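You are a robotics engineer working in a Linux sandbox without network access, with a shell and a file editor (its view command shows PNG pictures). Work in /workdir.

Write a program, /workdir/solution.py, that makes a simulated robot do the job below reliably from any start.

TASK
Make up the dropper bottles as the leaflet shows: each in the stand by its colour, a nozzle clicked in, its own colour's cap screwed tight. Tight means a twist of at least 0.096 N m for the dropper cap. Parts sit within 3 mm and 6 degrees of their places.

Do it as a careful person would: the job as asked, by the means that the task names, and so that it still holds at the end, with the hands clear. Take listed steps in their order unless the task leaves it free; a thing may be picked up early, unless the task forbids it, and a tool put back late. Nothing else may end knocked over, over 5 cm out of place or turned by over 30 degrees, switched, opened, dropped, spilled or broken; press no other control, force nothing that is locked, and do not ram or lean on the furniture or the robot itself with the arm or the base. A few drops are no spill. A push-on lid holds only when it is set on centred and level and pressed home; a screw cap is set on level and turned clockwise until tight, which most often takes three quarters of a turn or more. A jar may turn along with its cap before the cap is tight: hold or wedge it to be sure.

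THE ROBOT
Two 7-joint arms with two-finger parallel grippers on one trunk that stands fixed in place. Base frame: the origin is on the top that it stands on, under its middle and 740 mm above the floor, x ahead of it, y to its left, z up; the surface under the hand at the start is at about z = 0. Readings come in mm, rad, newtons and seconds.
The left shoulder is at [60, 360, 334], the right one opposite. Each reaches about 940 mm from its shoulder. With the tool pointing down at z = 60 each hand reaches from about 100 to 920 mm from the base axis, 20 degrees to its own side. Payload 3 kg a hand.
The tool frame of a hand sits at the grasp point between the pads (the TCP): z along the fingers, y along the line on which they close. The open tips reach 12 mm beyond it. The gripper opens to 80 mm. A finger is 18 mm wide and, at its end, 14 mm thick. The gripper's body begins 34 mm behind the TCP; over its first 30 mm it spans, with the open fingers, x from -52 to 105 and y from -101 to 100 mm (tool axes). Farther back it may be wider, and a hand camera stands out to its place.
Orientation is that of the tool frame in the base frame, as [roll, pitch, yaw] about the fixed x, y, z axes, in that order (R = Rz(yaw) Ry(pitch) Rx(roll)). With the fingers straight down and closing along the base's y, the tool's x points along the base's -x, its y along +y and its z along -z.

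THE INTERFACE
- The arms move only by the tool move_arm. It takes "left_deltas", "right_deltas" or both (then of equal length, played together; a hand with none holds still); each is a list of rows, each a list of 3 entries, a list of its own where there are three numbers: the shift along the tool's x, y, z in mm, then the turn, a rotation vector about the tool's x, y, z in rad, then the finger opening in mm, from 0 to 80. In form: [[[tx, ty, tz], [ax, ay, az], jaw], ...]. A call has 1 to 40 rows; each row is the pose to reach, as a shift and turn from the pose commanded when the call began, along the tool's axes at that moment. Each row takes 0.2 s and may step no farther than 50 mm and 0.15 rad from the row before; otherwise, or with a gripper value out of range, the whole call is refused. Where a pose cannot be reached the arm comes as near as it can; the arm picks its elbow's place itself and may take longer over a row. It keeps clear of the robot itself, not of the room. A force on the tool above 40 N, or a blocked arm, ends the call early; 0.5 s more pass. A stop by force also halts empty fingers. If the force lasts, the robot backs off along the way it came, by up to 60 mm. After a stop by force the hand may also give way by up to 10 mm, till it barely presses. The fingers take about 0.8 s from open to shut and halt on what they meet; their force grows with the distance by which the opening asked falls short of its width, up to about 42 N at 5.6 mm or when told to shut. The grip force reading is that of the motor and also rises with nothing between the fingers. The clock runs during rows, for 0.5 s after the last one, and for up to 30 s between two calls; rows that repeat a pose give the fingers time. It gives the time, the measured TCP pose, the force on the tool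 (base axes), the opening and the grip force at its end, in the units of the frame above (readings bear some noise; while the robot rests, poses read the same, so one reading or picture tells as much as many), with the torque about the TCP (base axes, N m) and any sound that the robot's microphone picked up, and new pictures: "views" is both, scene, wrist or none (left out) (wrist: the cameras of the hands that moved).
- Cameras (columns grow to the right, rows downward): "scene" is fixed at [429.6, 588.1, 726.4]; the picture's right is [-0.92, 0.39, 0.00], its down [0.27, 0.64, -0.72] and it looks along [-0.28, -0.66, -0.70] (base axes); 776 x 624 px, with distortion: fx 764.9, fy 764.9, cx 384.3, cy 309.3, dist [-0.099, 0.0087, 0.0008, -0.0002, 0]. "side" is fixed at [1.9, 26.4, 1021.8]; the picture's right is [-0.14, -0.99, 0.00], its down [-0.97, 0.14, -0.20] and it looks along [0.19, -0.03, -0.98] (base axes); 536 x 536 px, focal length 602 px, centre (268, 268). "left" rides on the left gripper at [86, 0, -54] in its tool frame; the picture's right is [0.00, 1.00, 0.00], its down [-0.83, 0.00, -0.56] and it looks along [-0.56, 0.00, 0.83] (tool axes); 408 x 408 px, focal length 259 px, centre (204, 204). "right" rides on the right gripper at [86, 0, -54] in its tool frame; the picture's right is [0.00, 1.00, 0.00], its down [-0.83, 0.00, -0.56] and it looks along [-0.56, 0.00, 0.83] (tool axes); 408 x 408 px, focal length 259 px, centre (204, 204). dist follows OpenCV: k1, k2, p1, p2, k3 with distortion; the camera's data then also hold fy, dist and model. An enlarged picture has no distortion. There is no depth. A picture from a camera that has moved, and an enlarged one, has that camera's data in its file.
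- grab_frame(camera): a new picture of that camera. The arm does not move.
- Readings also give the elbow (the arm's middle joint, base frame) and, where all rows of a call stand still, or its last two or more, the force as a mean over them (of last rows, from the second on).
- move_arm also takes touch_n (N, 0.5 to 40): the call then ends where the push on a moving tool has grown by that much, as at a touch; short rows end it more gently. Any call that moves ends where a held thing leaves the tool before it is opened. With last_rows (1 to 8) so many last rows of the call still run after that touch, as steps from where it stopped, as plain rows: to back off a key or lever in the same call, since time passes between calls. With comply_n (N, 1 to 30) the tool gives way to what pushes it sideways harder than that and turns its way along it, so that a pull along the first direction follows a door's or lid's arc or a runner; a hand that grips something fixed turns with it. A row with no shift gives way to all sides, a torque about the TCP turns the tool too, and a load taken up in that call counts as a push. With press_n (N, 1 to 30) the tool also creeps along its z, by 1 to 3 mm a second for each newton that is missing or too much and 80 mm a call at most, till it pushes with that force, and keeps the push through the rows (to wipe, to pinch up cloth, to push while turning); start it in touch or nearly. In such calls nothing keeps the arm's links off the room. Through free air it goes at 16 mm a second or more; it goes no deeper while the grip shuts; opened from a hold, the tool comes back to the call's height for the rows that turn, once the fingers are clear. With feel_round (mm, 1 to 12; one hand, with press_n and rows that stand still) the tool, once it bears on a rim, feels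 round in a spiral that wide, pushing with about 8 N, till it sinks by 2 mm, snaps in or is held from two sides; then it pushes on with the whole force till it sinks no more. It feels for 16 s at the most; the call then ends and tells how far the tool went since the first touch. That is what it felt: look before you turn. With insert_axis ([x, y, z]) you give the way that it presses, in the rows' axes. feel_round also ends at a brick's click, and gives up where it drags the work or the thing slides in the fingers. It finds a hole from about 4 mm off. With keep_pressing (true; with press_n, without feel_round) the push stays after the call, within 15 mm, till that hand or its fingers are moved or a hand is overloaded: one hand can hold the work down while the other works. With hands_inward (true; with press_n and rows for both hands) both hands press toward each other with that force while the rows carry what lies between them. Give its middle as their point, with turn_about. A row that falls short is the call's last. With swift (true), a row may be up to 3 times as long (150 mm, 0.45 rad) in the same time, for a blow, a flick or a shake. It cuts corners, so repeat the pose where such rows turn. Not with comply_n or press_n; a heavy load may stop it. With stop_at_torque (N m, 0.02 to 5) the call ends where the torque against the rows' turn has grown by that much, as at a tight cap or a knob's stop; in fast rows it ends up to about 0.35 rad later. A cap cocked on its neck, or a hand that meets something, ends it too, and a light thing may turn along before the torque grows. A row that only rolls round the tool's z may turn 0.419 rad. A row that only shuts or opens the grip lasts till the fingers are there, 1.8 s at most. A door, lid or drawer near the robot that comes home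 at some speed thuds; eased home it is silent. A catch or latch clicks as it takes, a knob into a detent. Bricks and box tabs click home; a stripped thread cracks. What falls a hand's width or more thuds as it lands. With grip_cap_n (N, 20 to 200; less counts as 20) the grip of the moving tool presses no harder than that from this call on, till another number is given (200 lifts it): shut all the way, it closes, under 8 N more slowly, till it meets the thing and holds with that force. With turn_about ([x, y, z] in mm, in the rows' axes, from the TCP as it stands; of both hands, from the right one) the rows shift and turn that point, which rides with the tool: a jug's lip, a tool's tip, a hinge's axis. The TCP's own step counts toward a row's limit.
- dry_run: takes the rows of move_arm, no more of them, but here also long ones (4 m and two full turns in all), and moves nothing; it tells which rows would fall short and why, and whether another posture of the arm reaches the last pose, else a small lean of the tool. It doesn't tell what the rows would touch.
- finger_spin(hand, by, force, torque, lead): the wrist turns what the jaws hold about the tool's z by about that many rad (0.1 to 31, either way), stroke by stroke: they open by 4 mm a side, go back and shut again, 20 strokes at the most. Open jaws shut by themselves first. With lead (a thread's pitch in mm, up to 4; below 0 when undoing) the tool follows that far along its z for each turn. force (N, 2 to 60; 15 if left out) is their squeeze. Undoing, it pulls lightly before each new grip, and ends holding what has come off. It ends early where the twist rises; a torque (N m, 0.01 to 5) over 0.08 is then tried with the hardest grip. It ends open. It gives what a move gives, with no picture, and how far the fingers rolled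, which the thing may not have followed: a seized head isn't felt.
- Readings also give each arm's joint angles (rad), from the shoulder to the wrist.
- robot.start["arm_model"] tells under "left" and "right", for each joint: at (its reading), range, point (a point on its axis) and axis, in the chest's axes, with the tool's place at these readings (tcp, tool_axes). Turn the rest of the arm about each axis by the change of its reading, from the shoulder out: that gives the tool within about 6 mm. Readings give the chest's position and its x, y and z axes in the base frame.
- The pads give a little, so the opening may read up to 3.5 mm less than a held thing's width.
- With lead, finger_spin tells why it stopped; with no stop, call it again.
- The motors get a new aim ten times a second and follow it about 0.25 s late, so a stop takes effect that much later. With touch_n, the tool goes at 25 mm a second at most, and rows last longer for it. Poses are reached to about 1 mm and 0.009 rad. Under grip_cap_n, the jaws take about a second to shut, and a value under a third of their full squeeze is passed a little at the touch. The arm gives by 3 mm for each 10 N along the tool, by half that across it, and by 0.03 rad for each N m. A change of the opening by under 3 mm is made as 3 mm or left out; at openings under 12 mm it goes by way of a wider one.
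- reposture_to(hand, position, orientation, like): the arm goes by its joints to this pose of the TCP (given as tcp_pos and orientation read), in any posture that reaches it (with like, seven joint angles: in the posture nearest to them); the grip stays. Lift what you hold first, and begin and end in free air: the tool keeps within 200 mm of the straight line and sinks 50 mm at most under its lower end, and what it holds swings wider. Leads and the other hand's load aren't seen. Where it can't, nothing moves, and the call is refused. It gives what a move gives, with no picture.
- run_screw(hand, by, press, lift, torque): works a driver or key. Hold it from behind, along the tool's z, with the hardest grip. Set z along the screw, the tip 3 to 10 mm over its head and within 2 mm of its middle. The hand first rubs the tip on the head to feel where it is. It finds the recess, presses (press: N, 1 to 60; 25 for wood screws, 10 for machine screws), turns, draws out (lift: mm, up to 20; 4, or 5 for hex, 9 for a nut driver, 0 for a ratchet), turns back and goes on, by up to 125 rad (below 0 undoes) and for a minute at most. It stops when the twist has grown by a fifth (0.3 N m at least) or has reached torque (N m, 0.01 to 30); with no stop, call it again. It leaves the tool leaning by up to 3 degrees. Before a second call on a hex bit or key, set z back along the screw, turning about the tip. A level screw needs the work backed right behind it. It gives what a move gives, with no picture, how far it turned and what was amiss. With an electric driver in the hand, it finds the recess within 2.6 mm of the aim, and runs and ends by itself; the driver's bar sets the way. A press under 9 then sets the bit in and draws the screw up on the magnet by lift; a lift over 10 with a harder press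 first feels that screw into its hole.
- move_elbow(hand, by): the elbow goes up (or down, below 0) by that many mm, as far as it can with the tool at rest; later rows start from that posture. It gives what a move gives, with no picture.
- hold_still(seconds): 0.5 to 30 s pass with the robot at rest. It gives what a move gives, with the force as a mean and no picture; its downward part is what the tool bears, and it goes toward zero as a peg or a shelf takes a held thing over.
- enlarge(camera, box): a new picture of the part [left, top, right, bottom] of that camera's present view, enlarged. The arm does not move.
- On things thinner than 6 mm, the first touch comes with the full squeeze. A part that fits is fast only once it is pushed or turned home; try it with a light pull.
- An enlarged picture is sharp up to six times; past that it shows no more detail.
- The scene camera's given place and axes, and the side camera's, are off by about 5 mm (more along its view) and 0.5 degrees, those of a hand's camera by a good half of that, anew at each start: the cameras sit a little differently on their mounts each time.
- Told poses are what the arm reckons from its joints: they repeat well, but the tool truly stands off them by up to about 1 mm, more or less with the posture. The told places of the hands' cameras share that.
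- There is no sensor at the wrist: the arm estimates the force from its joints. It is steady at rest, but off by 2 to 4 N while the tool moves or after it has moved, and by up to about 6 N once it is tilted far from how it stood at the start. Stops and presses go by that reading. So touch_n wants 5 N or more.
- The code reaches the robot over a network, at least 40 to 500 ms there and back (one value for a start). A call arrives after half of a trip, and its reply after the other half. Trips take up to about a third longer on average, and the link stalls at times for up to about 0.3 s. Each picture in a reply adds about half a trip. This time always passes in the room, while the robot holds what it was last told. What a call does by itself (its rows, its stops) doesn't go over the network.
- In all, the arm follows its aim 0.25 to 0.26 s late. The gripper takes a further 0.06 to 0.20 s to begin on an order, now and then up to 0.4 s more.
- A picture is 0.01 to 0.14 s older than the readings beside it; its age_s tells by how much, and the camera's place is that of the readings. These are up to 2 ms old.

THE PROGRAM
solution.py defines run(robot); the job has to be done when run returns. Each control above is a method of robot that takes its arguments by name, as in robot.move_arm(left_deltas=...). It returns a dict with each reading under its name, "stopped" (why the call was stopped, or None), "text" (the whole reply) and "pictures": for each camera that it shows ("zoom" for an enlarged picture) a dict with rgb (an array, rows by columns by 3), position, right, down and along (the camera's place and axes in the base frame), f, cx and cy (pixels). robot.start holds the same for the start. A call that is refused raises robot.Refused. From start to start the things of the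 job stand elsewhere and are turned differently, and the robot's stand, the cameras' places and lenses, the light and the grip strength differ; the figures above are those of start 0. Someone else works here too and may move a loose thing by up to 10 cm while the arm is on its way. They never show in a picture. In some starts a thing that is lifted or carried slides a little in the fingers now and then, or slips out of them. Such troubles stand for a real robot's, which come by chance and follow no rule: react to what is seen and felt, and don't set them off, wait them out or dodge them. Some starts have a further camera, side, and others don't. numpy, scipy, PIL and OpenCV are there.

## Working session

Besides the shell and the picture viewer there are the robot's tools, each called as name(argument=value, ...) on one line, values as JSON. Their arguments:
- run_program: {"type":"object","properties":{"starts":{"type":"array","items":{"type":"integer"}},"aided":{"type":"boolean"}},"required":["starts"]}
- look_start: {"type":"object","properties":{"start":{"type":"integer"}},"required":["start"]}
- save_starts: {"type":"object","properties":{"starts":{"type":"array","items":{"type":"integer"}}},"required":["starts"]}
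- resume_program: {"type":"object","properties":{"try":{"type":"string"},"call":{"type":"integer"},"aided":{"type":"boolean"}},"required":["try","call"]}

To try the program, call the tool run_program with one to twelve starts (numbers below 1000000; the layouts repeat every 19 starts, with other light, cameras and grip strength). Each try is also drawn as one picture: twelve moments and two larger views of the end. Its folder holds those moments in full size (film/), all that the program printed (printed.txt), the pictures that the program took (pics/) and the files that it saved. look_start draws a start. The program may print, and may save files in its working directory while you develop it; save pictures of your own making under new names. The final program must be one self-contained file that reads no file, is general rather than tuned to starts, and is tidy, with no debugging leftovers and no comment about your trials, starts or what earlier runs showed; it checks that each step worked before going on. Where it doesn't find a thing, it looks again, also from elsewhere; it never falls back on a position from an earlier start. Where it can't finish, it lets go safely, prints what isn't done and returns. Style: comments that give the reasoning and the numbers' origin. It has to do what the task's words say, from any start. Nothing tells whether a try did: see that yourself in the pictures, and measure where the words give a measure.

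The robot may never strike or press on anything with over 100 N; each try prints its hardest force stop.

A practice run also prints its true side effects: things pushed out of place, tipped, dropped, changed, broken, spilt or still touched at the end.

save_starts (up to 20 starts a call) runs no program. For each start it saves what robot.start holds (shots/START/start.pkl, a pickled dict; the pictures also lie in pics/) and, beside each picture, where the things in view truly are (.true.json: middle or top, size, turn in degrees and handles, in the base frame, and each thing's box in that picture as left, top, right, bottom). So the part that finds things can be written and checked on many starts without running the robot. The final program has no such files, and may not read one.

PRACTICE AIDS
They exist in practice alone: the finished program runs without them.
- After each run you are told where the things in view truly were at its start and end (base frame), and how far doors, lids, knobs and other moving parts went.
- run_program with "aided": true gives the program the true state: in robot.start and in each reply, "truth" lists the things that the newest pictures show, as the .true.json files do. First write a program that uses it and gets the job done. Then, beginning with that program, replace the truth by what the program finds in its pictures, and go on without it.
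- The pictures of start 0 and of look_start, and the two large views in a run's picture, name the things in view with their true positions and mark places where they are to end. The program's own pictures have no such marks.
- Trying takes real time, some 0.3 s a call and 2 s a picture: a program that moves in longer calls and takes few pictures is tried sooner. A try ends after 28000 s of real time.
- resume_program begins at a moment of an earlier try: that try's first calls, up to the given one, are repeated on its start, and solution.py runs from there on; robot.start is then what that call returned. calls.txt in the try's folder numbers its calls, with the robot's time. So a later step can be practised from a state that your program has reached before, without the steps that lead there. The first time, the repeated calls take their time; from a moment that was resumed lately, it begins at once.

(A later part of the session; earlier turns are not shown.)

```bash
cd /workdir && wc -l src/*.py dev/*.py && cat build.py && cat src/p0_head.py src/p1_geom.py src/p2_shapes.py
```

```text
    24 src/p0_head.py
    95 src/p1_geom.py
   104 src/p2_shapes.py
   310 src/p3_vision.py
   297 src/p4_arm.py
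   272 src/p5_find.py
   245 src/p6_plan.py
   450 src/p7_job.py
    16 dev/cap1.py
    19 dev/cap2.py
    17 dev/collect.py
    81 dev/log.py
   121 dev/phys.py
    24 dev/probe.py
     4 dev/res.py
  2079 total
import sys,glob
parts=[open(f).read().rstrip('\n') for f in sorted(glob.glob('/workdir/src/p*.py'))]
text='\n\n\n'.join(parts)+'\n'
open('/workdir/core.py','w').write(text)
for name in sys.argv[1:]: text+='\n\n'+open(f'/workdir/dev/{name}.py').read()
open('/workdir/solution.py','w').write(text)
print(len(text.split('\n')),'lines')
"""Make up three dropper bottles: bottles into the stand, nozzles clicked in, caps screwed tight.

Lengths are in mm, angles in rad, forces in N. A pose is a 4 x 4 matrix in the base frame.
"""
import copy
import itertools
from collections import Counter, namedtuple

import cv2
import numpy as np
from scipy.optimize import least_squares
from scipy.spatial.transform import Rotation


class Trouble(Exception):
    """A step did not work; the caller may look again and retry."""


class Changed(Trouble):
    """A closer look has shown that the plan will not do; nothing has been touched."""


def first(entry):
    return entry[0]
# ---------------------------------------------------------------- geometry

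X, Y, Z = np.eye(3)


def unit(vector):
    return vector / np.linalg.norm(vector)


def shift(x=0., y=0., z=0.):
    place = np.eye(4)
    place[:3, 3] = x, y, z
    return place


def turn(vector):
    place = np.eye(4)
    place[:3, :3] = Rotation.from_rotvec(vector).as_matrix()
    return place


def aimed(position, z, x=None):
    """The pose at position with its z along z and its x as near to x as can be."""
    z = unit(np.asarray(z, float))
    x = np.asarray(x if x is not None else X if abs(z[0]) < 0.8 else Y, float)
    x = unit(x - z * (x @ z))
    place = shift(*position)
    place[:3, :3] = np.c_[x, np.cross(z, x), z]
    return place


def heading(angle, rise=0.):
    return np.array([np.cos(angle) * np.cos(rise), np.sin(angle) * np.cos(rise), np.sin(rise)])


def inverse(place):
    return np.linalg.inv(place)


def carry(place, points):
    return np.asarray(points, float) @ place[:3, :3].T + place[:3, 3]


def rotation_of(place):
    return Rotation.from_matrix(place[..., :3, :3]).as_rotvec()


def apart(one, other):
    """Distance and angle between two poses."""
    step = inverse(one) @ other
    return np.linalg.norm(step[:3, 3]), np.linalg.norm(rotation_of(step))


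def angle_between(one, other):
    return np.arccos(np.clip(unit(one) @ unit(other), -1, 1))


def between(one, other, share):
    """The pose at that share of the straight way from one pose to the other."""
    step = inverse(one) @ other
    return one @ shift(*step[:3, 3] * share) @ turn(rotation_of(step) * share)


def ring(radius, z, half=None):
    """A circle round the z axis or, with half, an oblong with corners of that radius."""
    angles = (np.arange(48) + 0.5) * np.pi / 24
    flat = np.c_[np.cos(angles), np.sin(angles)]
    corner = 0 if half is None else np.sign(flat) * (np.asarray(half) - radius)
    return np.c_[radius * flat + corner, np.full(48, z)]


def lathe(*profile):
    return np.vstack([ring(*section) for section in profile])


def corners(xs, ys, zs):
    return np.array(list(itertools.product(xs, ys, zs)), float)


class Block:
    """A box that the hands must miss; round its upright edges fully and it is a cylinder."""

    def __init__(self, place, half, rounding=0.):
        self.place, self.half, self.rounding = place, np.array(half, float), rounding

    def distance(self, points):
        out = np.abs((points - self.place[:3, 3]) @ self.place[:3, :3]) - self.half
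        x, y = out[..., 0] + self.rounding, out[..., 1] + self.rounding
        side = np.hypot(np.maximum(x, 0), np.maximum(y, 0)) + np.minimum(np.maximum(x, y), 0) - self.rounding
        end = out[..., 2]
        return np.hypot(np.maximum(side, 0), np.maximum(end, 0)) + np.minimum(np.maximum(side, end), 0)


def post(place, radius, low, high):
    return Block(place @ shift(z=(low + high) / 2), (radius, radius, (high - low) / 2), radius)
# ---------------------------------------------------------------- the things of the job
# All sizes were measured by fitting outlines to enlarged pictures of the parts.

COLOURS = ('red', 'yellow', 'blue')

# Nozzle: origin in the flange's underside, z toward the tip.
PLUG_RADIUS, PLUG_LENGTH, FLANGE_RADIUS, FLANGE_HEIGHT, NOZZLE_RADIUS, NOZZLE_TIP = 5.85, 7., 8.35, 2., 6.05, 26.
NOZZLE_RISE = -0.27             # of its axis when it lies on flange and tip
# Cap: origin in the middle, z toward the closed end.
CAP_RADIUS, CAP_HALF, CAP_BORE = 13., 21.5, 9.
# Bottle: origin in the middle of its foot.
BOTTLE_HALF, BOTTLE_HEIGHT, NECK_RADIUS = 16.8, 77.7, 8.5
# Stand: origin under its middle, x along the row of pockets, y from the dots to the pockets.
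STAND_HALF, STAND_HEIGHT, PITCH, DOT_Y, POCKET_Y, POCKET_FLOOR = (105., 43.), 26., 64., -28., 9., 4.
# Nozzle holder: origin under its middle, x along its three holes.
HOLDER_HALF, HOLDER_HEIGHT, HOLE_PITCH = (67.5, 25.), 16., 45.
# Leaflet: an A3 sheet that leans back; origin in the middle of its lower edge, x away from the robot.
LEAFLET_HALF, LEAFLET_LENGTH, LEAFLET_LEAN = 210., 297., 0.52


class Shape:
    """A solid as convex pieces. Marks are convex too, but lie on it in plain view."""

    def __init__(self, pieces, marks=()):
        self.pieces, self.marks = list(pieces), list(marks)
        points = np.vstack(self.pieces + self.marks)
        self.middle = (points.min(0) + points.max(0)) / 2
        self.radius = np.linalg.norm(points - self.middle, axis=1).max()


NOZZLE = Shape([lathe((PLUG_RADIUS - 1, -PLUG_LENGTH), (PLUG_RADIUS, 1.2 - PLUG_LENGTH), (PLUG_RADIUS, 0)),
                lathe((FLANGE_RADIUS, 0), (FLANGE_RADIUS, FLANGE_HEIGHT)),
                lathe((NOZZLE_RADIUS, FLANGE_HEIGHT), (NOZZLE_RADIUS, 11), (2.45, 17)),
                lathe((2.45, 17), (1.35, NOZZLE_TIP))])
CAP = Shape([lathe((CAP_RADIUS - 0.5, -CAP_HALF), (CAP_RADIUS, 0.5 - CAP_HALF), (CAP_RADIUS, CAP_HALF - 1.6),
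                   (CAP_RADIUS - 0.5, CAP_HALF - 0.5), (CAP_RADIUS - 1.6, CAP_HALF))])
NECK = Shape([], [lathe((NECK_RADIUS, 63), (NECK_RADIUS, BOTTLE_HEIGHT))])
BOTTLE = Shape([lathe((2.5, 0, BOTTLE_HALF - 1.5), (4, 1.5, BOTTLE_HALF), (4, 53, BOTTLE_HALF),
                      (2.5, 54.5, BOTTLE_HALF - 1.5)),
                lathe((16, 54.5), (NECK_RADIUS, 63))], NECK.marks)
STAND = Shape([lathe((1, 0, STAND_HALF), (1, STAND_HEIGHT, STAND_HALF))],
              [ring(7.5, STAND_HEIGHT) + (k * PITCH, DOT_Y, 0) for k in (-1, 0, 1)])
HOLDER = Shape([lathe((0.5, 0, HOLDER_HALF), (0.5, HOLDER_HEIGHT, HOLDER_HALF))])
LEAFLET = Shape([carry(turn(Y * LEAFLET_LEAN), corners([0], (-LEAFLET_HALF, LEAFLET_HALF), (0, LEAFLET_LENGTH)) - (4, 0, 0))])
SHAPES = {'nozzle': NOZZLE, 'cap': CAP, 'bottle': BOTTLE, 'stand': STAND, 'holder': HOLDER, 'leaflet': LEAFLET}


def resting(kind, spot, level, azimuth, rise):
    """A part's pose with its middle over the spot, its axis along that heading and its lowest point on the level."""
    shape = SHAPES[kind]
    place = turn(Z * azimuth) @ turn(Y * (np.pi / 2 - rise))
    middle = carry(place, shape.middle)
    return shift(spot[0] - middle[0], spot[1] - middle[1], level - carry(place, np.vstack(shape.pieces))[:, 2].min()) @ place


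class Thing:
    """leans: it does not lie or stand in its plain way, so its height and slant have to be measured too."""

    def __init__(self, kind, place, colour=None, leans=False):
        self.kind, self.place, self.colour, self.leans, self.shape = kind, place, colour, leans, SHAPES[kind]

    def __str__(self):
        return f'{self.colour} {self.kind}' if self.colour else self.kind

    def at(self, place):
        return Thing(self.kind, place, self.colour)

    def laid_flat(self):
        return self.at(resting(self.kind, self.middle, 0, self.azimuth, NOZZLE_RISE if self.kind == 'nozzle' else 0))

    @property
    def middle(self):
        return carry(self.place, self.shape.middle)

    @property
    def axis(self):
        return self.place[:3, 2]

    @property
    def azimuth(self):
        return np.arctan2(self.axis[1], self.axis[0])

    @property
    def lowest(self):
        return carry(self.place, np.vstack(self.shape.pieces))[:, 2].min()

    def blocks(self):
        place = self.place
        if self.kind == 'nozzle':
            return [post(place, NOZZLE_RADIUS, -PLUG_LENGTH, 14), post(place, FLANGE_RADIUS, 0, FLANGE_HEIGHT),
                    post(place, 3, 14, NOZZLE_TIP)]
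        if self.kind == 'cap':
            return [post(place, CAP_RADIUS, -CAP_HALF, CAP_HALF)]
        if self.kind == 'bottle':
            return [Block(place @ shift(z=29), (BOTTLE_HALF, BOTTLE_HALF, 29), 4), post(place, 9, 58, BOTTLE_HEIGHT)]
        if self.kind == 'leaflet':      # the sheet, a little steeper to be safe, and its foot behind it
            return [Block(place @ turn(Y * (LEAFLET_LEAN - 0.03)) @ shift(55, 0, 150), (60, LEAFLET_HALF + 2, 155)),
                    Block(place @ shift(95), (100, LEAFLET_HALF + 2, 3))]
        half, height = (STAND_HALF, STAND_HEIGHT) if self.kind == 'stand' else (HOLDER_HALF, HOLDER_HEIGHT)
        return [Block(place @ shift(z=height / 2), (*half, height / 2))]


def blocks_of(things):
    return [block for thing in things for block in thing.blocks()]
```

```bash
cd /workdir && cat src/p3_vision.py
```

```text
# ---------------------------------------------------------------- pictures and outline fitting

class View:
    """A picture with the pose of its camera (x right, y down, z along the view)."""

    def __init__(self, picture, camera, covers=(), table=(0, 0)):
        """covers: convex pieces in front of all else. table: the table's green and warm in this camera."""
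        self.rgb, self.focal, self.camera, self.table = picture['rgb'], picture['f'], camera, table
        self.centre = np.array([picture['cx'], picture['cy']]) - 0.5    # pixel k spans k to k + 1
        self.size = np.array(self.rgb.shape[1::-1])
        self.eye = camera[:3, 3]
        # Differences of logarithms keep a surface's colour the same in light and shade.
        red, green, blue = cv2.split(np.log(cv2.GaussianBlur(self.rgb.astype(np.float32), (0, 0), 0.8) + 8))
        self.light, self.green, self.warm = (red + green + blue) / 3, green - (red + blue) / 2, red - blue
        # White differs from the table by only 0.1 in green, so that channel is raised above shadow edges.
        self.channels = cv2.merge([self.light, 5 * self.green, self.warm])
        self.covers = [self.hull(cover)[1] for cover in covers]
        self.maps = {}

    def depth(self, points):
        return (points - self.eye) @ self.camera[:3, 2]

    def project(self, points):
        local = (points - self.eye) @ self.camera[:3, :3]
        return self.centre + self.focal * local[..., :2] / np.maximum(local[..., 2:], 1)

    def scale(self, point):
        """Pixels a mm at that point."""
        return self.focal / max(self.depth(point), 1)

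    def ray(self, pixels):
        flat = (np.asarray(pixels, float) - self.centre) / self.focal
        return np.concatenate([flat, np.ones_like(flat[..., :1])], -1) @ self.camera[:3, :3].T

    def on_level(self, pixels, height):
        ray = self.ray(pixels)
        return self.eye + ray * (height - self.eye[2]) / np.minimum(ray[..., 2:], -1e-3)

    def hull(self, points):
        pixels = self.project(points)
        order = cv2.convexHull(pixels.astype(np.float32), returnPoints=False).ravel()
        return order, pixels[order]

    def shows(self, pixels, margin=2):
        """Which pixels lie in the picture and are not behind a finger."""
        seen = ((pixels > margin) & (pixels < self.size - 1 - margin)).all(-1)
        for cover in self.covers:
            seen &= outside(cover, pixels) > margin
        return seen

    def hidden(self, points, blocks):
        """Which points have a block between them and the camera."""
        steps = np.geomspace(1.5, 150, 30)
        toward = self.eye - points
        rays = points[:, None] + steps[:, None] * (toward / np.linalg.norm(toward, axis=1)[:, None])[:, None]
        middle = rays.mean(0)
        width = np.linalg.norm(rays[:, 0] - middle[0], axis=1).max()
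        hidden = np.zeros(len(points), bool)
        for block in blocks:
            near = block.distance(middle) < width
            if near.any():
                hidden |= (block.distance(rays[:, near]) < -0.3).any(1)
        return hidden

    def likeness(self, colour):
        """From 0 to 1, how much each pixel looks like that colour; 'any' is all but the table's."""
        if colour not in self.maps:
            green, warm = self.green - self.table[0], self.warm - self.table[1]
            # Sun and shade change the table's green by 0.02 and its warm by 0.2; each ramp begins there or beyond.
            if colour == 'red':
                found = ramp(-green, 0.2, 0.4) * ramp(warm, 0.5, 0.9)
            elif colour == 'yellow':
                found = ramp(green, 0.05, 0.2) * ramp(warm, 0.7, 1.2)
            elif colour == 'blue':
                found = ramp(-warm, 0.5, 0.9)
            elif colour == 'wood':
                found = ramp(warm, 0.35, 0.6) * ramp(-np.abs(green + 0.05), -0.25, -0.15)
            elif colour == 'white':
                found = (ramp(-green, 0.015, 0.07) * ramp(-np.abs(warm), -0.65, -0.45) * ramp(green, -0.35, -0.25)
                         * ramp(self.light - np.median(self.light), -1.2, -0.8))
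            else:
                found = np.maximum(ramp(-green, 0.015, 0.07), ramp(np.abs(warm), 0.35, 0.6))
            self.maps[colour] = found
        return self.maps[colour]


def ramp(values, low, high):
    return np.clip((values - low) / (high - low), 0, 1).astype(np.float32)


def sample(image, pixels):
    pixels = np.asarray(pixels, np.float32)
    if pixels.ndim == 2:
        return sample(image, pixels[None])[0]
    return cv2.remap(image, pixels[..., 0], pixels[..., 1], cv2.INTER_LINEAR, borderMode=cv2.BORDER_REPLICATE)


def sides(hull):
    edges = np.roll(hull, -1, 0) - hull
    lengths = np.linalg.norm(edges, axis=1) + 1e-9
    return edges, lengths, np.c_[edges[:, 1], -edges[:, 0]] / lengths[:, None]


def outside(hull, pixels):
    """How far pixels lie outside a convex polygon (below 0: inside)."""
    _, lengths, normals = sides(hull)
    real = lengths > 1e-3
    return (pixels @ normals[real].T - (hull * normals).sum(1)[real]).max(-1)


def outline(view, shape, place, blocks=()):
    """Points of the shape's visible outline: in its own frame, as pixels, and the outward normals."""
    spacing = max(1.5, shape.radius * view.scale(carry(place, shape.middle)) / 25)
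    pieces = shape.pieces + shape.marks
    hulls = [view.hull(carry(place, piece)) for piece in pieces]
    found = []
    for k, (order, hull) in enumerate(hulls):
        edges, lengths, normals = sides(hull)
        ends = np.cumsum(lengths)
        along = np.arange(spacing / 2, ends[-1], spacing)
        side = np.searchsorted(ends, along)
        share = (1 - (ends[side] - along) / lengths[side])[:, None]
        points = pieces[k][order[side]] * (1 - share) + pieces[k][np.roll(order, -1)[side]] * share
        pixels = hull[side] + edges[side] * share
        seen = view.shows(pixels)
        for m, (_, other) in enumerate(hulls):
            if m != k and k < len(shape.pieces):
                seen &= outside(other, pixels) > 0.5
        found.append(np.c_[points, pixels, normals[side]][seen])
    found = np.vstack(found)
    if len(found):
        found = found[~view.hidden(carry(place, found[:, :3]), blocks)]
    return found[:, :3], found[:, 3:5], found[:, 5:]


def find_edges(image, pixels, normals, reach):
    """Offset along each normal to the strongest edge within reach, and that edge's slope.

    In a picture of one channel only edges from dark to bright count.
    """
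    steps = np.arange(-reach - 1, reach + 1.01, 0.5)
    profile = sample(image, pixels[:, None] + normals[:, None] * steps[:, None])
    slope = profile[:, 2:] - profile[:, :-2]
    if slope.ndim == 3:
        slope = np.linalg.norm(slope, axis=2)
    steps = steps[1:-1]
    best = np.argmax((slope * (1 - 0.4 * (steps / reach) ** 2))[:, 1:-1], 1) + 1
    before, peak, after = (slope[np.arange(len(best)), best + k] for k in (-1, 0, 1))
    vertex = np.clip(0.5 * (before - after) / np.minimum(before - 2 * peak + after, -1e-9), -1, 1)
    return steps[best] + 0.5 * vertex, peak


FLAT = (30, 30, 0, 0, 0, 1)     # spreads for a thing that rests on a level: x, y and its turn about z
FREE = (30, 30, 30, 1, 1, 1)
EDGE = 0.05                     # the least slope a pixel of a true edge; grain stays below it


def fit(views, shape, place, spread=FLAT, reach=3., blocks=(), axes=np.eye(3)):
    """Move a shape until its outline lies on the edges in all views.

    spread tells how far it may be off in shift and turn along axes; reach is the first search range in mm.
    What the blocks hide is left out. Gives the pose and the share of the outline that has an edge under it.
    """
    basis = np.kron(np.eye(2), axes) * np.array(spread, float)
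    moved = np.zeros(6)
    for share in (1, 0.6, 0.35, 0.2, 0.12):
        matches = []
        for view in views:
            points, pixels, normals = outline(view, shape, place, blocks)
            if len(points):
                scale = view.scale(carry(place, shape.middle))
                span = max(reach * share * scale, 2)
                offsets, slopes = find_edges(view.channels, pixels, normals, span)
                matches.append((view, points, pixels + offsets[:, None] * normals, normals,
                                np.minimum(slopes / (2 * EDGE), 1), scale, span))
        for _ in range(3):
            pivot = carry(place, shape.middle)
            normal, pull = np.eye(6), -moved
            for view, points, edges, normals, trust, scale, span in matches:
                points = carry(place, points)
                pixels = view.project(points)
                misses = ((edges - pixels) * normals).sum(1)
                slant = ((pixels - view.centre) * normals).sum(1) / view.focal
                pushes = np.c_[normals, -slant] @ view.camera[:3, :3].T * (view.focal / view.depth(points))[:, None]
                rows = np.c_[pushes, np.cross(points - pivot, pushes)] @ basis
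                # Cauchy weights drop stray edges. Neighbours err alike, so a point counts as good to 0.4 mm only.
                weights = trust / (1 + (misses / (0.3 * span)) ** 2) / (1 + (0.4 * scale) ** 2)
                normal = normal + rows.T @ (rows * weights[:, None])
                pull = pull + rows.T @ (weights * misses)
            step = np.linalg.solve(normal, pull)
            moved = moved + step
            step = basis @ step
            place = shift(*pivot + step[:3]) @ turn(step[3:]) @ shift(*-pivot) @ place
    return place, support(views, shape, place, blocks)


def support(views, shape, place, blocks=()):
    """The share of the outline that has an edge within a third of a mm (a pixel at least)."""
    hits = [np.zeros(0)]
    for view in views:
        _, pixels, normals = outline(view, shape, place, blocks)
        if len(pixels):
            near = max(view.scale(carry(place, shape.middle)) / 3, 1)
            offsets, slopes = find_edges(view.channels, pixels, normals, 2.5 * near)
            hits.append((np.abs(offsets) < near) & (slopes > EDGE))
    hits = np.concatenate(hits)
    return hits.sum() / max(len(hits), 30)


def sweep(view, likeness, shape, places, radius):
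    """Slide each pose's silhouette over a likeness map, up to radius mm; the best matches come first.

    The score is the correlation of the map with the silhouette against a band round it.
    """
    middle = carry(places[0], shape.middle)
    grain = shape.radius / 22                     # mm a cell: fine enough to show a flange or a corner
    zoom = 1 / (grain * view.scale(middle))
    half, span = 36, int(radius / grain) + 1
    spot = view.project(middle)
    if zoom < 0.7:
        likeness = cv2.GaussianBlur(likeness, (0, 0), 0.4 / zoom)
    grid = np.stack(np.meshgrid(*[np.arange(-half - span, half + span + 1)] * 2), -1)
    patch = sample(likeness, spot + grid / zoom) * view.shows(spot + grid / zoom, 0).astype(np.float32)
    matches = []
    for place in places:
        centre = carry(place, shape.middle)
        inner = np.zeros((2 * half + 1,) * 2, np.uint8)
        for piece in shape.pieces + shape.marks:
            cells = (view.hull(carry(place, piece))[1] - view.project(centre)) * zoom + half
            cv2.fillConvexPoly(inner, np.round(cells * 16).astype(np.int32), 1, shift=4)
        both = cv2.dilate(inner, cv2.getStructuringElement(cv2.MORPH_ELLIPSE, (9, 9))).astype(np.float32)
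        share, window = inner.sum() / both.sum(), both / both.sum()
        mean, square, cross = (cv2.matchTemplate(image, kernel.astype(np.float32), cv2.TM_CCORR) for image, kernel in
                               ((patch, window), (patch ** 2, window), (patch, (inner - share) * window)))
        scores = cross / np.sqrt(share * (1 - share) * (np.maximum(square - mean ** 2, 0) + 0.01))
        _, best, _, cell = cv2.minMaxLoc(scores)
        there = view.on_level(spot + (np.array(cell) - span) / zoom, centre[2])
        matches.append((best, shift(*there - centre) @ place))
    return sorted(matches, key=first, reverse=True)


# ---------------------------------------------------------------- the hand's camera

# Where the camera is meant to sit in the tool frame; its true seat is up to 6 mm off.
MOUNT = aimed((86.3, 0, -54.1), (-0.5622, 0, 0.8270), Y)


def finger_lines(opening):
    """Edges of both fingers as points in the tool frame, each with the direction from dark to bright."""
    lines = []
    for side in (-1, 1):
        for start, end, toward in (((8.87, 9.36, -4.5), (8.87, 9.36, 7.5), Y),    # black pad to white finger
                                   ((7.5, 7.96, -5.79), (-3, 7.96, -5.79), Y),    # the same behind the pad
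                                   ((7.4, 3, 10.87), (7.4, 7, 10.97), Z),         # the pad's tip
                                   ((8.52, 2, -5.11), (8.52, 7.5, -5.11), Z)):    # the pad's heel
            mirror = np.array([1, side, 1])
            lines.append(((np.linspace(start, end, 12) + (0, opening / 2, 0)) * mirror, toward * mirror))
    return lines


def calibrate(shots):
    """The camera's true seat, from enlarged pictures of the fingers: (picture, opening) pairs."""
    greys = [cv2.GaussianBlur(np.sqrt(picture['rgb'].astype(np.float32).mean(2)), (0, 0), 0.8) for picture, _ in shots]
    views = [View(picture, MOUNT) for picture, _ in shots]

    def lines_in(view, opening, margin):
        for k, (points, toward) in enumerate(finger_lines(opening)):
            pixels = view.project(points)
            if view.shows(pixels, margin).all():
                normal = unit((pixels[-1] - pixels[0])[::-1] * (1, -1))
                yield k, points, pixels, normal * np.sign(normal @ (view.project(points[0] + toward) - pixels[0]))

    # Coarse: of all seats on a grid of 0.8 mm, the one that has most contrast across the lines.
    seats = corners(*[np.arange(-8, 8.1, 0.8)] * 3)
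    contrast = np.zeros(len(seats))
    for view, grey, (_, opening) in zip(views, greys, shots):
        soft = cv2.GaussianBlur(grey, (0, 0), 4)
        for _, points, _, normal in lines_in(view, opening, -20):
            pixels = view.project(points[::3] - seats[:, None])
            contrast += np.minimum(sample(soft, pixels + 5 * normal) - sample(soft, pixels - 5 * normal), 4).sum(1)

    def seat(errors):
        return shift(*MOUNT[:3, 3] + errors[:3]) @ turn(errors[3:6]) @ shift(*-MOUNT[:3, 3]) @ MOUNT

    def openings(errors):
        for view, (_, opening) in zip(views, shots):
            view.camera = seat(errors)
            view.eye = view.camera[:3, 3]
        return [opening + errors[6 + (opening > 40)] for _, opening in shots]

    # Fine: shift, turn and the error of the two openings, each held by how far it is likely to be off.
    errors = np.r_[seats[contrast.argmax()], np.zeros(5)]
    likely = np.array([3, 3, 3, 0.004, 0.004, 0.004, 0.15, 0.15])
    for reach in (14, 7, 4):
        edges = []
        for n, (view, grey, opening) in enumerate(zip(views, greys, openings(errors))):
            for k, _, pixels, normal in lines_in(view, opening, 4):
                offsets, _ = find_edges(grey, pixels, np.tile(normal, (len(pixels), 1)), reach)
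                edges.append((n, k, pixels @ normal + offsets, normal))

        def misses(errors):
            lines = [finger_lines(opening) for opening in openings(errors)]
            return np.concatenate([(views[n].project(lines[n][k][0]) @ normal - found) * 1000 / views[n].focal
                                   for n, k, found, normal in edges] + [errors / likely])    # in tenths of a mm

        result = least_squares(misses, errors, loss='soft_l1', x_scale=likely, max_nfev=20)
        errors = result.x
    if np.median(np.abs(result.fun)) > 1:
        raise Trouble('the fingers do not show clearly enough to calibrate the camera')
    return seat(errors)
```

```bash
cd /workdir && cat src/p4_arm.py
```

```text
# ---------------------------------------------------------------- the arms

TIP = 12.                 # the fingertips reach this far beyond the TCP
FINGER_HALF = 9.          # half a finger's width
PALM = -34.               # where the gripper's body begins


def finger_points(openings):
    """For each opening, the fingers' surface in the tool frame: 14 mm thick at the tip, about 26 mm at the root."""
    finger = np.vstack([corners(np.linspace(-FINGER_HALF, FINGER_HALF, 4),
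                                np.linspace(0, np.interp(z, (PALM, -6, TIP), (26, 15.5, 14)), 3), [z])
                        for z in (TIP, 7, 1, -6, -14, -24)])
    finger = finger + np.reshape(openings, (-1, 1, 1)) / 2 * Y
    return np.concatenate([finger, finger * (1, -1, 1)], 1)


# The rest of the hand, by its least and greatest corners in the tool frame; together they have the told spans.
HAND_BOXES = np.array([((-32, -101, -100), (32, 101, PALM)),    # body
                       ((-52, -45, -72), (-32, 45, -39)),       # the block on its back
                       ((50, -22, -88), (106, 22, -44))])       # camera
HAND_POINTS = np.vstack([corners(*[np.linspace(low[k], high[k], int((high[k] - low[k]) / 16) + 2) for k in (0, 1)],
                                 (low[2], high[2])) for low, high in HAND_BOXES])
WRIST_BALLS = np.array([(0, 0, -135, 60), (0, 0, -175, 62), (0, 0, -225, 60)], float)    # x, y, z, radius
FOREARM_BALLS = ((0., 85), (0.25, 80), (0.5, 70), (0.75, 70), (1., 85))    # share of the way to the elbow, radius


class Chain:
    """An arm's kinematics, for many postures at once."""

    def __init__(self, model, chest):
        self.zero = np.array(model['at'])
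        self.low, self.high = np.array(model['range']).T
        self.points = carry(chest, model['point'])
        self.axes = np.array([unit(chest[:3, :3] @ axis) for axis in model['axis']])
        self.tool = chest @ aimed(model['tcp'], model['tool_axes'][2], model['tool_axes'][0])

    def forward(self, joints):
        """Tool poses, and a point and the direction of each joint's axis."""
        place = np.tile(np.eye(4), (len(joints), 1, 1))
        points, axes = [], []
        for point, axis, angles in zip(self.points, self.axes, (joints - self.zero).T):
            points.append(place[:, :3, :3] @ point + place[:, :3, 3])
            axes.append(place[:, :3, :3] @ axis)
            cross = np.cross(np.eye(3), axis)
            place[:, :3, :3] @= (np.eye(3) + np.sin(angles)[:, None, None] * cross
                                 + (1 - np.cos(angles))[:, None, None] * (cross @ cross))
            place[:, :3, 3] = points[-1] - place[:, :3, :3] @ point
        return place @ self.tool, np.stack(points, 1), np.stack(axes, 1)

    def solve(self, goals, seeds=None):
        """Postures for the goals by damped least squares, and which of them truly get there.

        Without seeds the search starts elbow up and facing the goal, and the last joint is wrapped into its range.
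        """
        goals = np.asarray(goals)
        if seeds is None:
            wrist = goals[:, :2, 3] - 200 * goals[:, :2, 2] - self.points[0, :2]
            joints = np.tile([0, 0, 0, 2.2, 0, 1., 0], (len(goals), 1))
            joints[:, 0] = np.arctan2(wrist[:, 1], wrist[:, 0]) * np.sign(self.axes[0, 2])
        else:
            joints = np.broadcast_to(seeds, (len(goals), 7)).copy()
        low, high = self.low + 0.06, self.high - 0.06
        middle = (low + high) / 2
        for count in range(36 if seeds is None else 16):
            tools, points, axes = self.forward(joints)
            errors = np.c_[(goals[:, :3, 3] - tools[:, :3, 3]) / 300,
                           rotation_of(goals[:, :3, :3] @ tools[:, :3, :3].transpose(0, 2, 1))]
            slopes = np.concatenate([np.cross(axes, tools[:, None, :3, 3] - points) / 300, axes], 2)
            loose = seeds is None and count < 12
            # The spare freedom keeps the elbow up and the joints off their stops.
            drift = 0.3 * (np.clip(joints, low + 0.3, high - 0.3) - joints)
            drift[:, 2] -= 0.15 * joints[:, 2]
            drift[:, 6] *= not loose
            wanted = errors - np.einsum('nji,nj->ni', slopes, drift)
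            gram = slopes.transpose(0, 2, 1) @ slopes + 1e-4 * np.eye(6)
            step = drift + (slopes @ np.linalg.solve(gram, wanted[..., None]))[..., 0]
            joints = joints + step / np.maximum(np.abs(step).max(1, keepdims=True) / 0.5, 1)
            if loose:
                joints[:, 6] = (joints[:, 6] - middle[6] + np.pi) % (2 * np.pi) + middle[6] - np.pi
            joints[:, :7 - loose] = np.clip(joints, low, high)[:, :7 - loose]
        return joints, np.linalg.norm(errors, axis=1) < 0.006

    def balls(self, joints):
        """Centres and radii of the balls that wrap wrist and forearm."""
        tools, points, _ = self.forward(joints)
        wrist = WRIST_BALLS[:, :3] @ tools[:, :3, :3].transpose(0, 2, 1) + tools[:, None, :3, 3]
        shares, radii = np.array(FOREARM_BALLS).T
        forearm = points[:, 5, None] + shares[:, None] * (points[:, 3] - points[:, 5])[:, None]
        return np.concatenate([wrist, forearm], 1), np.r_[WRIST_BALLS[:, 3], radii]


def clearance(points, blocks, radii=0., enough=40.):
    """For each set of points, the least distance to the blocks (enough at most)."""
    room = np.full(len(points), enough)
    middles = (points.min(1) + points.max(1)) / 2
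    extents = np.linalg.norm(points.max(1) - middles, axis=1) + np.max(radii)
    for block in blocks:
        near = block.distance(middles) < extents + room
        if near.any():
            room[near] = np.minimum(room[near], (block.distance(points[near]) - radii).min(1))
    return room


def placed(tools, points):
    tools = np.asarray(tools)
    return points @ tools[:, :3, :3].transpose(0, 2, 1) + tools[:, None, :3, 3]


def finger_blocks(tool, opening):
    """Each finger as its end, and its thicker root."""
    return [Block(tool @ shift(0, side * (opening / 2 + half), z), (FINGER_HALF, half, length))
            for side in (-1, 1) for half, z, length in ((7.5, 3, 9), (13, -20, 14))]


def hand_blocks(tool, opening):
    return finger_blocks(tool, opening) + [Block(tool @ shift(*(low + high) / 2), (high - low) / 2)
                                           for low, high in HAND_BOXES] + [post(tool, 50, -270, -100)]


def pointing_down(x, y, z, tilt):
    """A tool pose with the fingers closing along y and tilted toward the robot, so that the camera looks down."""
    return shift(x, y, z) @ turn(Y * (np.pi + tilt))


class Arm:
    """One arm with its gripper and camera. Both arms share the dict of the latest readings."""

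    def __init__(self, robot, name, readings):
        self.robot, self.name, self.readings = robot, name, readings
        self.side = 1 if name == 'left' else -1
        axes = readings['chest axes']
        self.chain = Chain(readings['arm_model'][name], aimed(readings['chest position'], axes[2], axes[0]))
        self.base = post(shift(*self.chain.points[0, :2]), 80, 0, 330)
        self.home = self.chain.solve([pointing_down(340, self.side * 400, 500, 0.3)])[0][0]    # clear of the other arm
        self.mount, self.table = MOUNT, None    # the camera's seat, and the table's colour in its pictures
        self.jaw = 80.
        self.load = None                        # the part that it holds, and the tool's pose in that part's frame
        self.exit = None                        # while it is among things: the pose to which it can go straight back
        self.still = False
        self.sounds = ''

    @property
    def tool(self):
        place = shift(*self.readings[self.name + '_tcp_pos'])
        place[:3, :3] = Rotation.from_euler('xyz', self.readings[self.name + '_orientation']).as_matrix()
        return place

    @property
    def joints(self):
        return np.array(self.readings[self.name + '_joint angles'])

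    @property
    def opening(self):
        return self.readings[self.name + '_grip_width']

    @property
    def force(self):
        return np.array(self.readings[self.name + '_contact_force'])

    @property
    def held(self):
        part, hold = self.load
        return part.at(self.tool @ inverse(hold))

    def blocks(self, joints):
        """The whole arm in that posture, for the other arm to miss."""
        tools, points, axes = self.chain.forward(joints[None])
        shoulder, elbow, wrist = points[0, [1, 3, 5]]
        links = [post(aimed(start, end - start), 70, -60, np.linalg.norm(end - start) + 60)
                 for start, end in ((shoulder, elbow), (elbow, wrist))]
        return [self.base, post(aimed(shoulder, axes[0, 1]), 62, -130, 130)] + links + hand_blocks(tools[0], self.opening)

    def call(self, control, **arguments):
        try:
            reply = getattr(self.robot, control)(**arguments)
        except self.robot.Refused as refusal:
            raise Trouble(f'the {self.name} arm refuses: {refusal}') from None
        self.readings.update(reply)
        self.still = control == 'hold_still'
        self.sounds += ''.join(line for line in reply['text'].split('\n') if line.startswith('heard'))
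        if self.load and self.opening < 3:
            part, self.load = self.load[0], None
            raise Trouble(f'the {part} slipped out of the {self.name} hand')
        return reply

    def rest(self):
        if not self.still:
            self.call('hold_still', seconds=0.5)

    def step(self, steps, **options):
        """One row for each step from the pose last commanded, which under a force is not the pose reached."""
        rows = [[step[:3, 3].tolist(), rotation_of(step).tolist(), float(self.jaw)] for step in steps]
        return self.call('move_arm', **{self.name + '_deltas': rows}, **options)

    def play(self, poses, **options):
        return self.step(inverse(self.tool) @ np.asarray(poses), **options)

    def line(self, goal, stride):
        """Poses from here to the goal, stride mm a row and turns in proportion (a row may be 50 mm, 0.15 rad)."""
        distance, angle = apart(self.tool, goal)
        count = int(max(distance / stride, angle / min(0.13, stride / 150))) + 1
        return [between(self.tool, goal, (k + 1) / count) for k in range(count)]

    def follow(self, poses, **options):
        """Go through the poses. Trouble if the arm is stopped or falls short."""
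        for start in range(0, len(poses), 20):
            reply = self.play(poses[start:start + 20], **options)
            if reply['stopped']:
                raise Trouble(f'the {self.name} arm was stopped: {reply["stopped"]}')
        distance, angle = apart(self.tool, poses[-1])
        if distance > 12 or angle > 0.08:
            raise Trouble(f'the {self.name} arm fell short by {distance:.0f} mm and {angle:.2f} rad')

    def move(self, goal, stride=30., **options):
        self.follow(self.line(goal, stride), **options)

    def settle(self, goal, **options):
        """Go to the goal and take out what the joints' friction leaves, by halves since they move in jerks."""
        self.move(goal, 20, **options)
        for _ in range(4):
            self.rest()
            distance, angle = apart(self.tool, goal)
            if distance < 0.55 and angle < 0.008:
                return
            self.move(between(self.tool, goal, 0.5 if distance < 2 else 1))
        distance, angle = apart(self.tool, goal)
        if distance > 1.5 or angle > 0.03:
            raise Trouble(f'the {self.name} arm cannot get to its place')

    def withdraw(self):
        if self.exit is not None:
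            goal, self.exit = self.exit, None
            self.move(goal, 15)

    def grip(self, opening, force=200):
        self.jaw = opening
        self.step([shift()], grip_cap_n=force)
        self.rest()

    def repose(self, joints):
        tool = self.chain.forward(joints[None])[0][0]
        reply = self.call('reposture_to', hand=self.name, position=tool[:3, 3].tolist(), like=joints.tolist(),
                          orientation=Rotation.from_matrix(tool[:3, :3]).as_euler('xyz').tolist())
        if reply['stopped']:
            raise Trouble(f'the {self.name} arm was stopped: {reply["stopped"]}')

    def fingers(self):
        """The two fingers as convex pieces in the base frame, a little enlarged."""
        inner = self.opening / 2
        pieces = [np.r_[corners((-9.3, 9.3), (inner - 1, inner + 14.5), (-6, 10.5)),
                        corners((-7, 7), (inner - 1, inner + 14), [11.7])],
                  np.r_[corners((-9.3, 9.3), (inner + 7, inner + 15.5), [-5]),
                        corners((-11, 11), (inner + 1, inner + 27), [PALM])]]
        return [carry(self.tool, piece * (1, side, 1)) for piece in pieces for side in (-1, 1)]

    def picture(self, point=None, radius=None):
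        """The whole picture or an enlarged one round that point (68 px of it at least: six times)."""
        self.rest()
        if point is None:
            return self.robot.grab_frame(camera=self.name)['pictures'][self.name]
        whole = self.readings['whole'][self.name]
        local = carry(inverse(self.tool @ self.mount), point)
        size, scale = np.array(whole['rgb'].shape[1::-1]), whole['f'] / max(local[2], 1)
        half = int(np.clip(radius * scale, 34, size.min() // 2))
        u, v = np.clip(np.round([whole['cx'], whole['cy']] + local[:2] * scale), half, size - half).astype(int).tolist()
        return self.robot.enlarge(camera=self.name, box=[u - half, v - half, u + half, v + half])['pictures']['zoom']

    def look(self, point=None, radius=None):
        picture = self.picture(point, radius)
        return View(picture, self.tool @ self.mount, self.fingers(), self.table)

    def panorama(self):
        """The whole picture three times enlarged, from nine parts that are matched to it in exposure."""
        whole = self.picture()
        height, width = (size // 3 for size in whole['rgb'].shape[:2])
        tiles = []
        for v, u in itertools.product((0, height, 2 * height), (0, width, 2 * width)):
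            tile = self.robot.enlarge(camera=self.name, box=[u, v, u + width, v + height])['pictures']['zoom']
            wanted, got = (cv2.resize(image, (12, 12), interpolation=cv2.INTER_AREA) + 1.
                           for image in (whole['rgb'][v:v + height, u:u + width], tile['rgb']))
            gain = np.median(wanted / got, (0, 1))
            tiles.append(dict(tile, rgb=np.clip(tile['rgb'] * gain + 0.5, 0, 255).astype(np.uint8)))
        rgb = np.vstack([np.hstack([tile['rgb'] for tile in tiles[k:k + 3]]) for k in (0, 3, 6)])
        view = View(dict(tiles[0], rgb=rgb), self.tool @ self.mount, self.fingers(), self.table)
        if self.table is None:      # most of the strip in front of the robot is bare table
            pixels = view.project(corners(np.arange(150, 400, 10), np.arange(-450, 451, 10), [0]))
            view.table = self.table = [np.median(sample(channel, pixels[view.shows(pixels)]))
                                       for channel in (view.green, view.warm)]
        return view

    def calibrate(self):
        """Find the camera's seat from the fingers, nearly shut and wide open."""
        shots = []
        for opening, spots, radius in ((16, [0], 26), (80, [-47, 47], 15)):
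            self.grip(opening)
            shots += [(self.picture(carry(self.tool, (8, y, 2)), radius), self.opening) for y in spots]
        self.mount = calibrate(shots)
```

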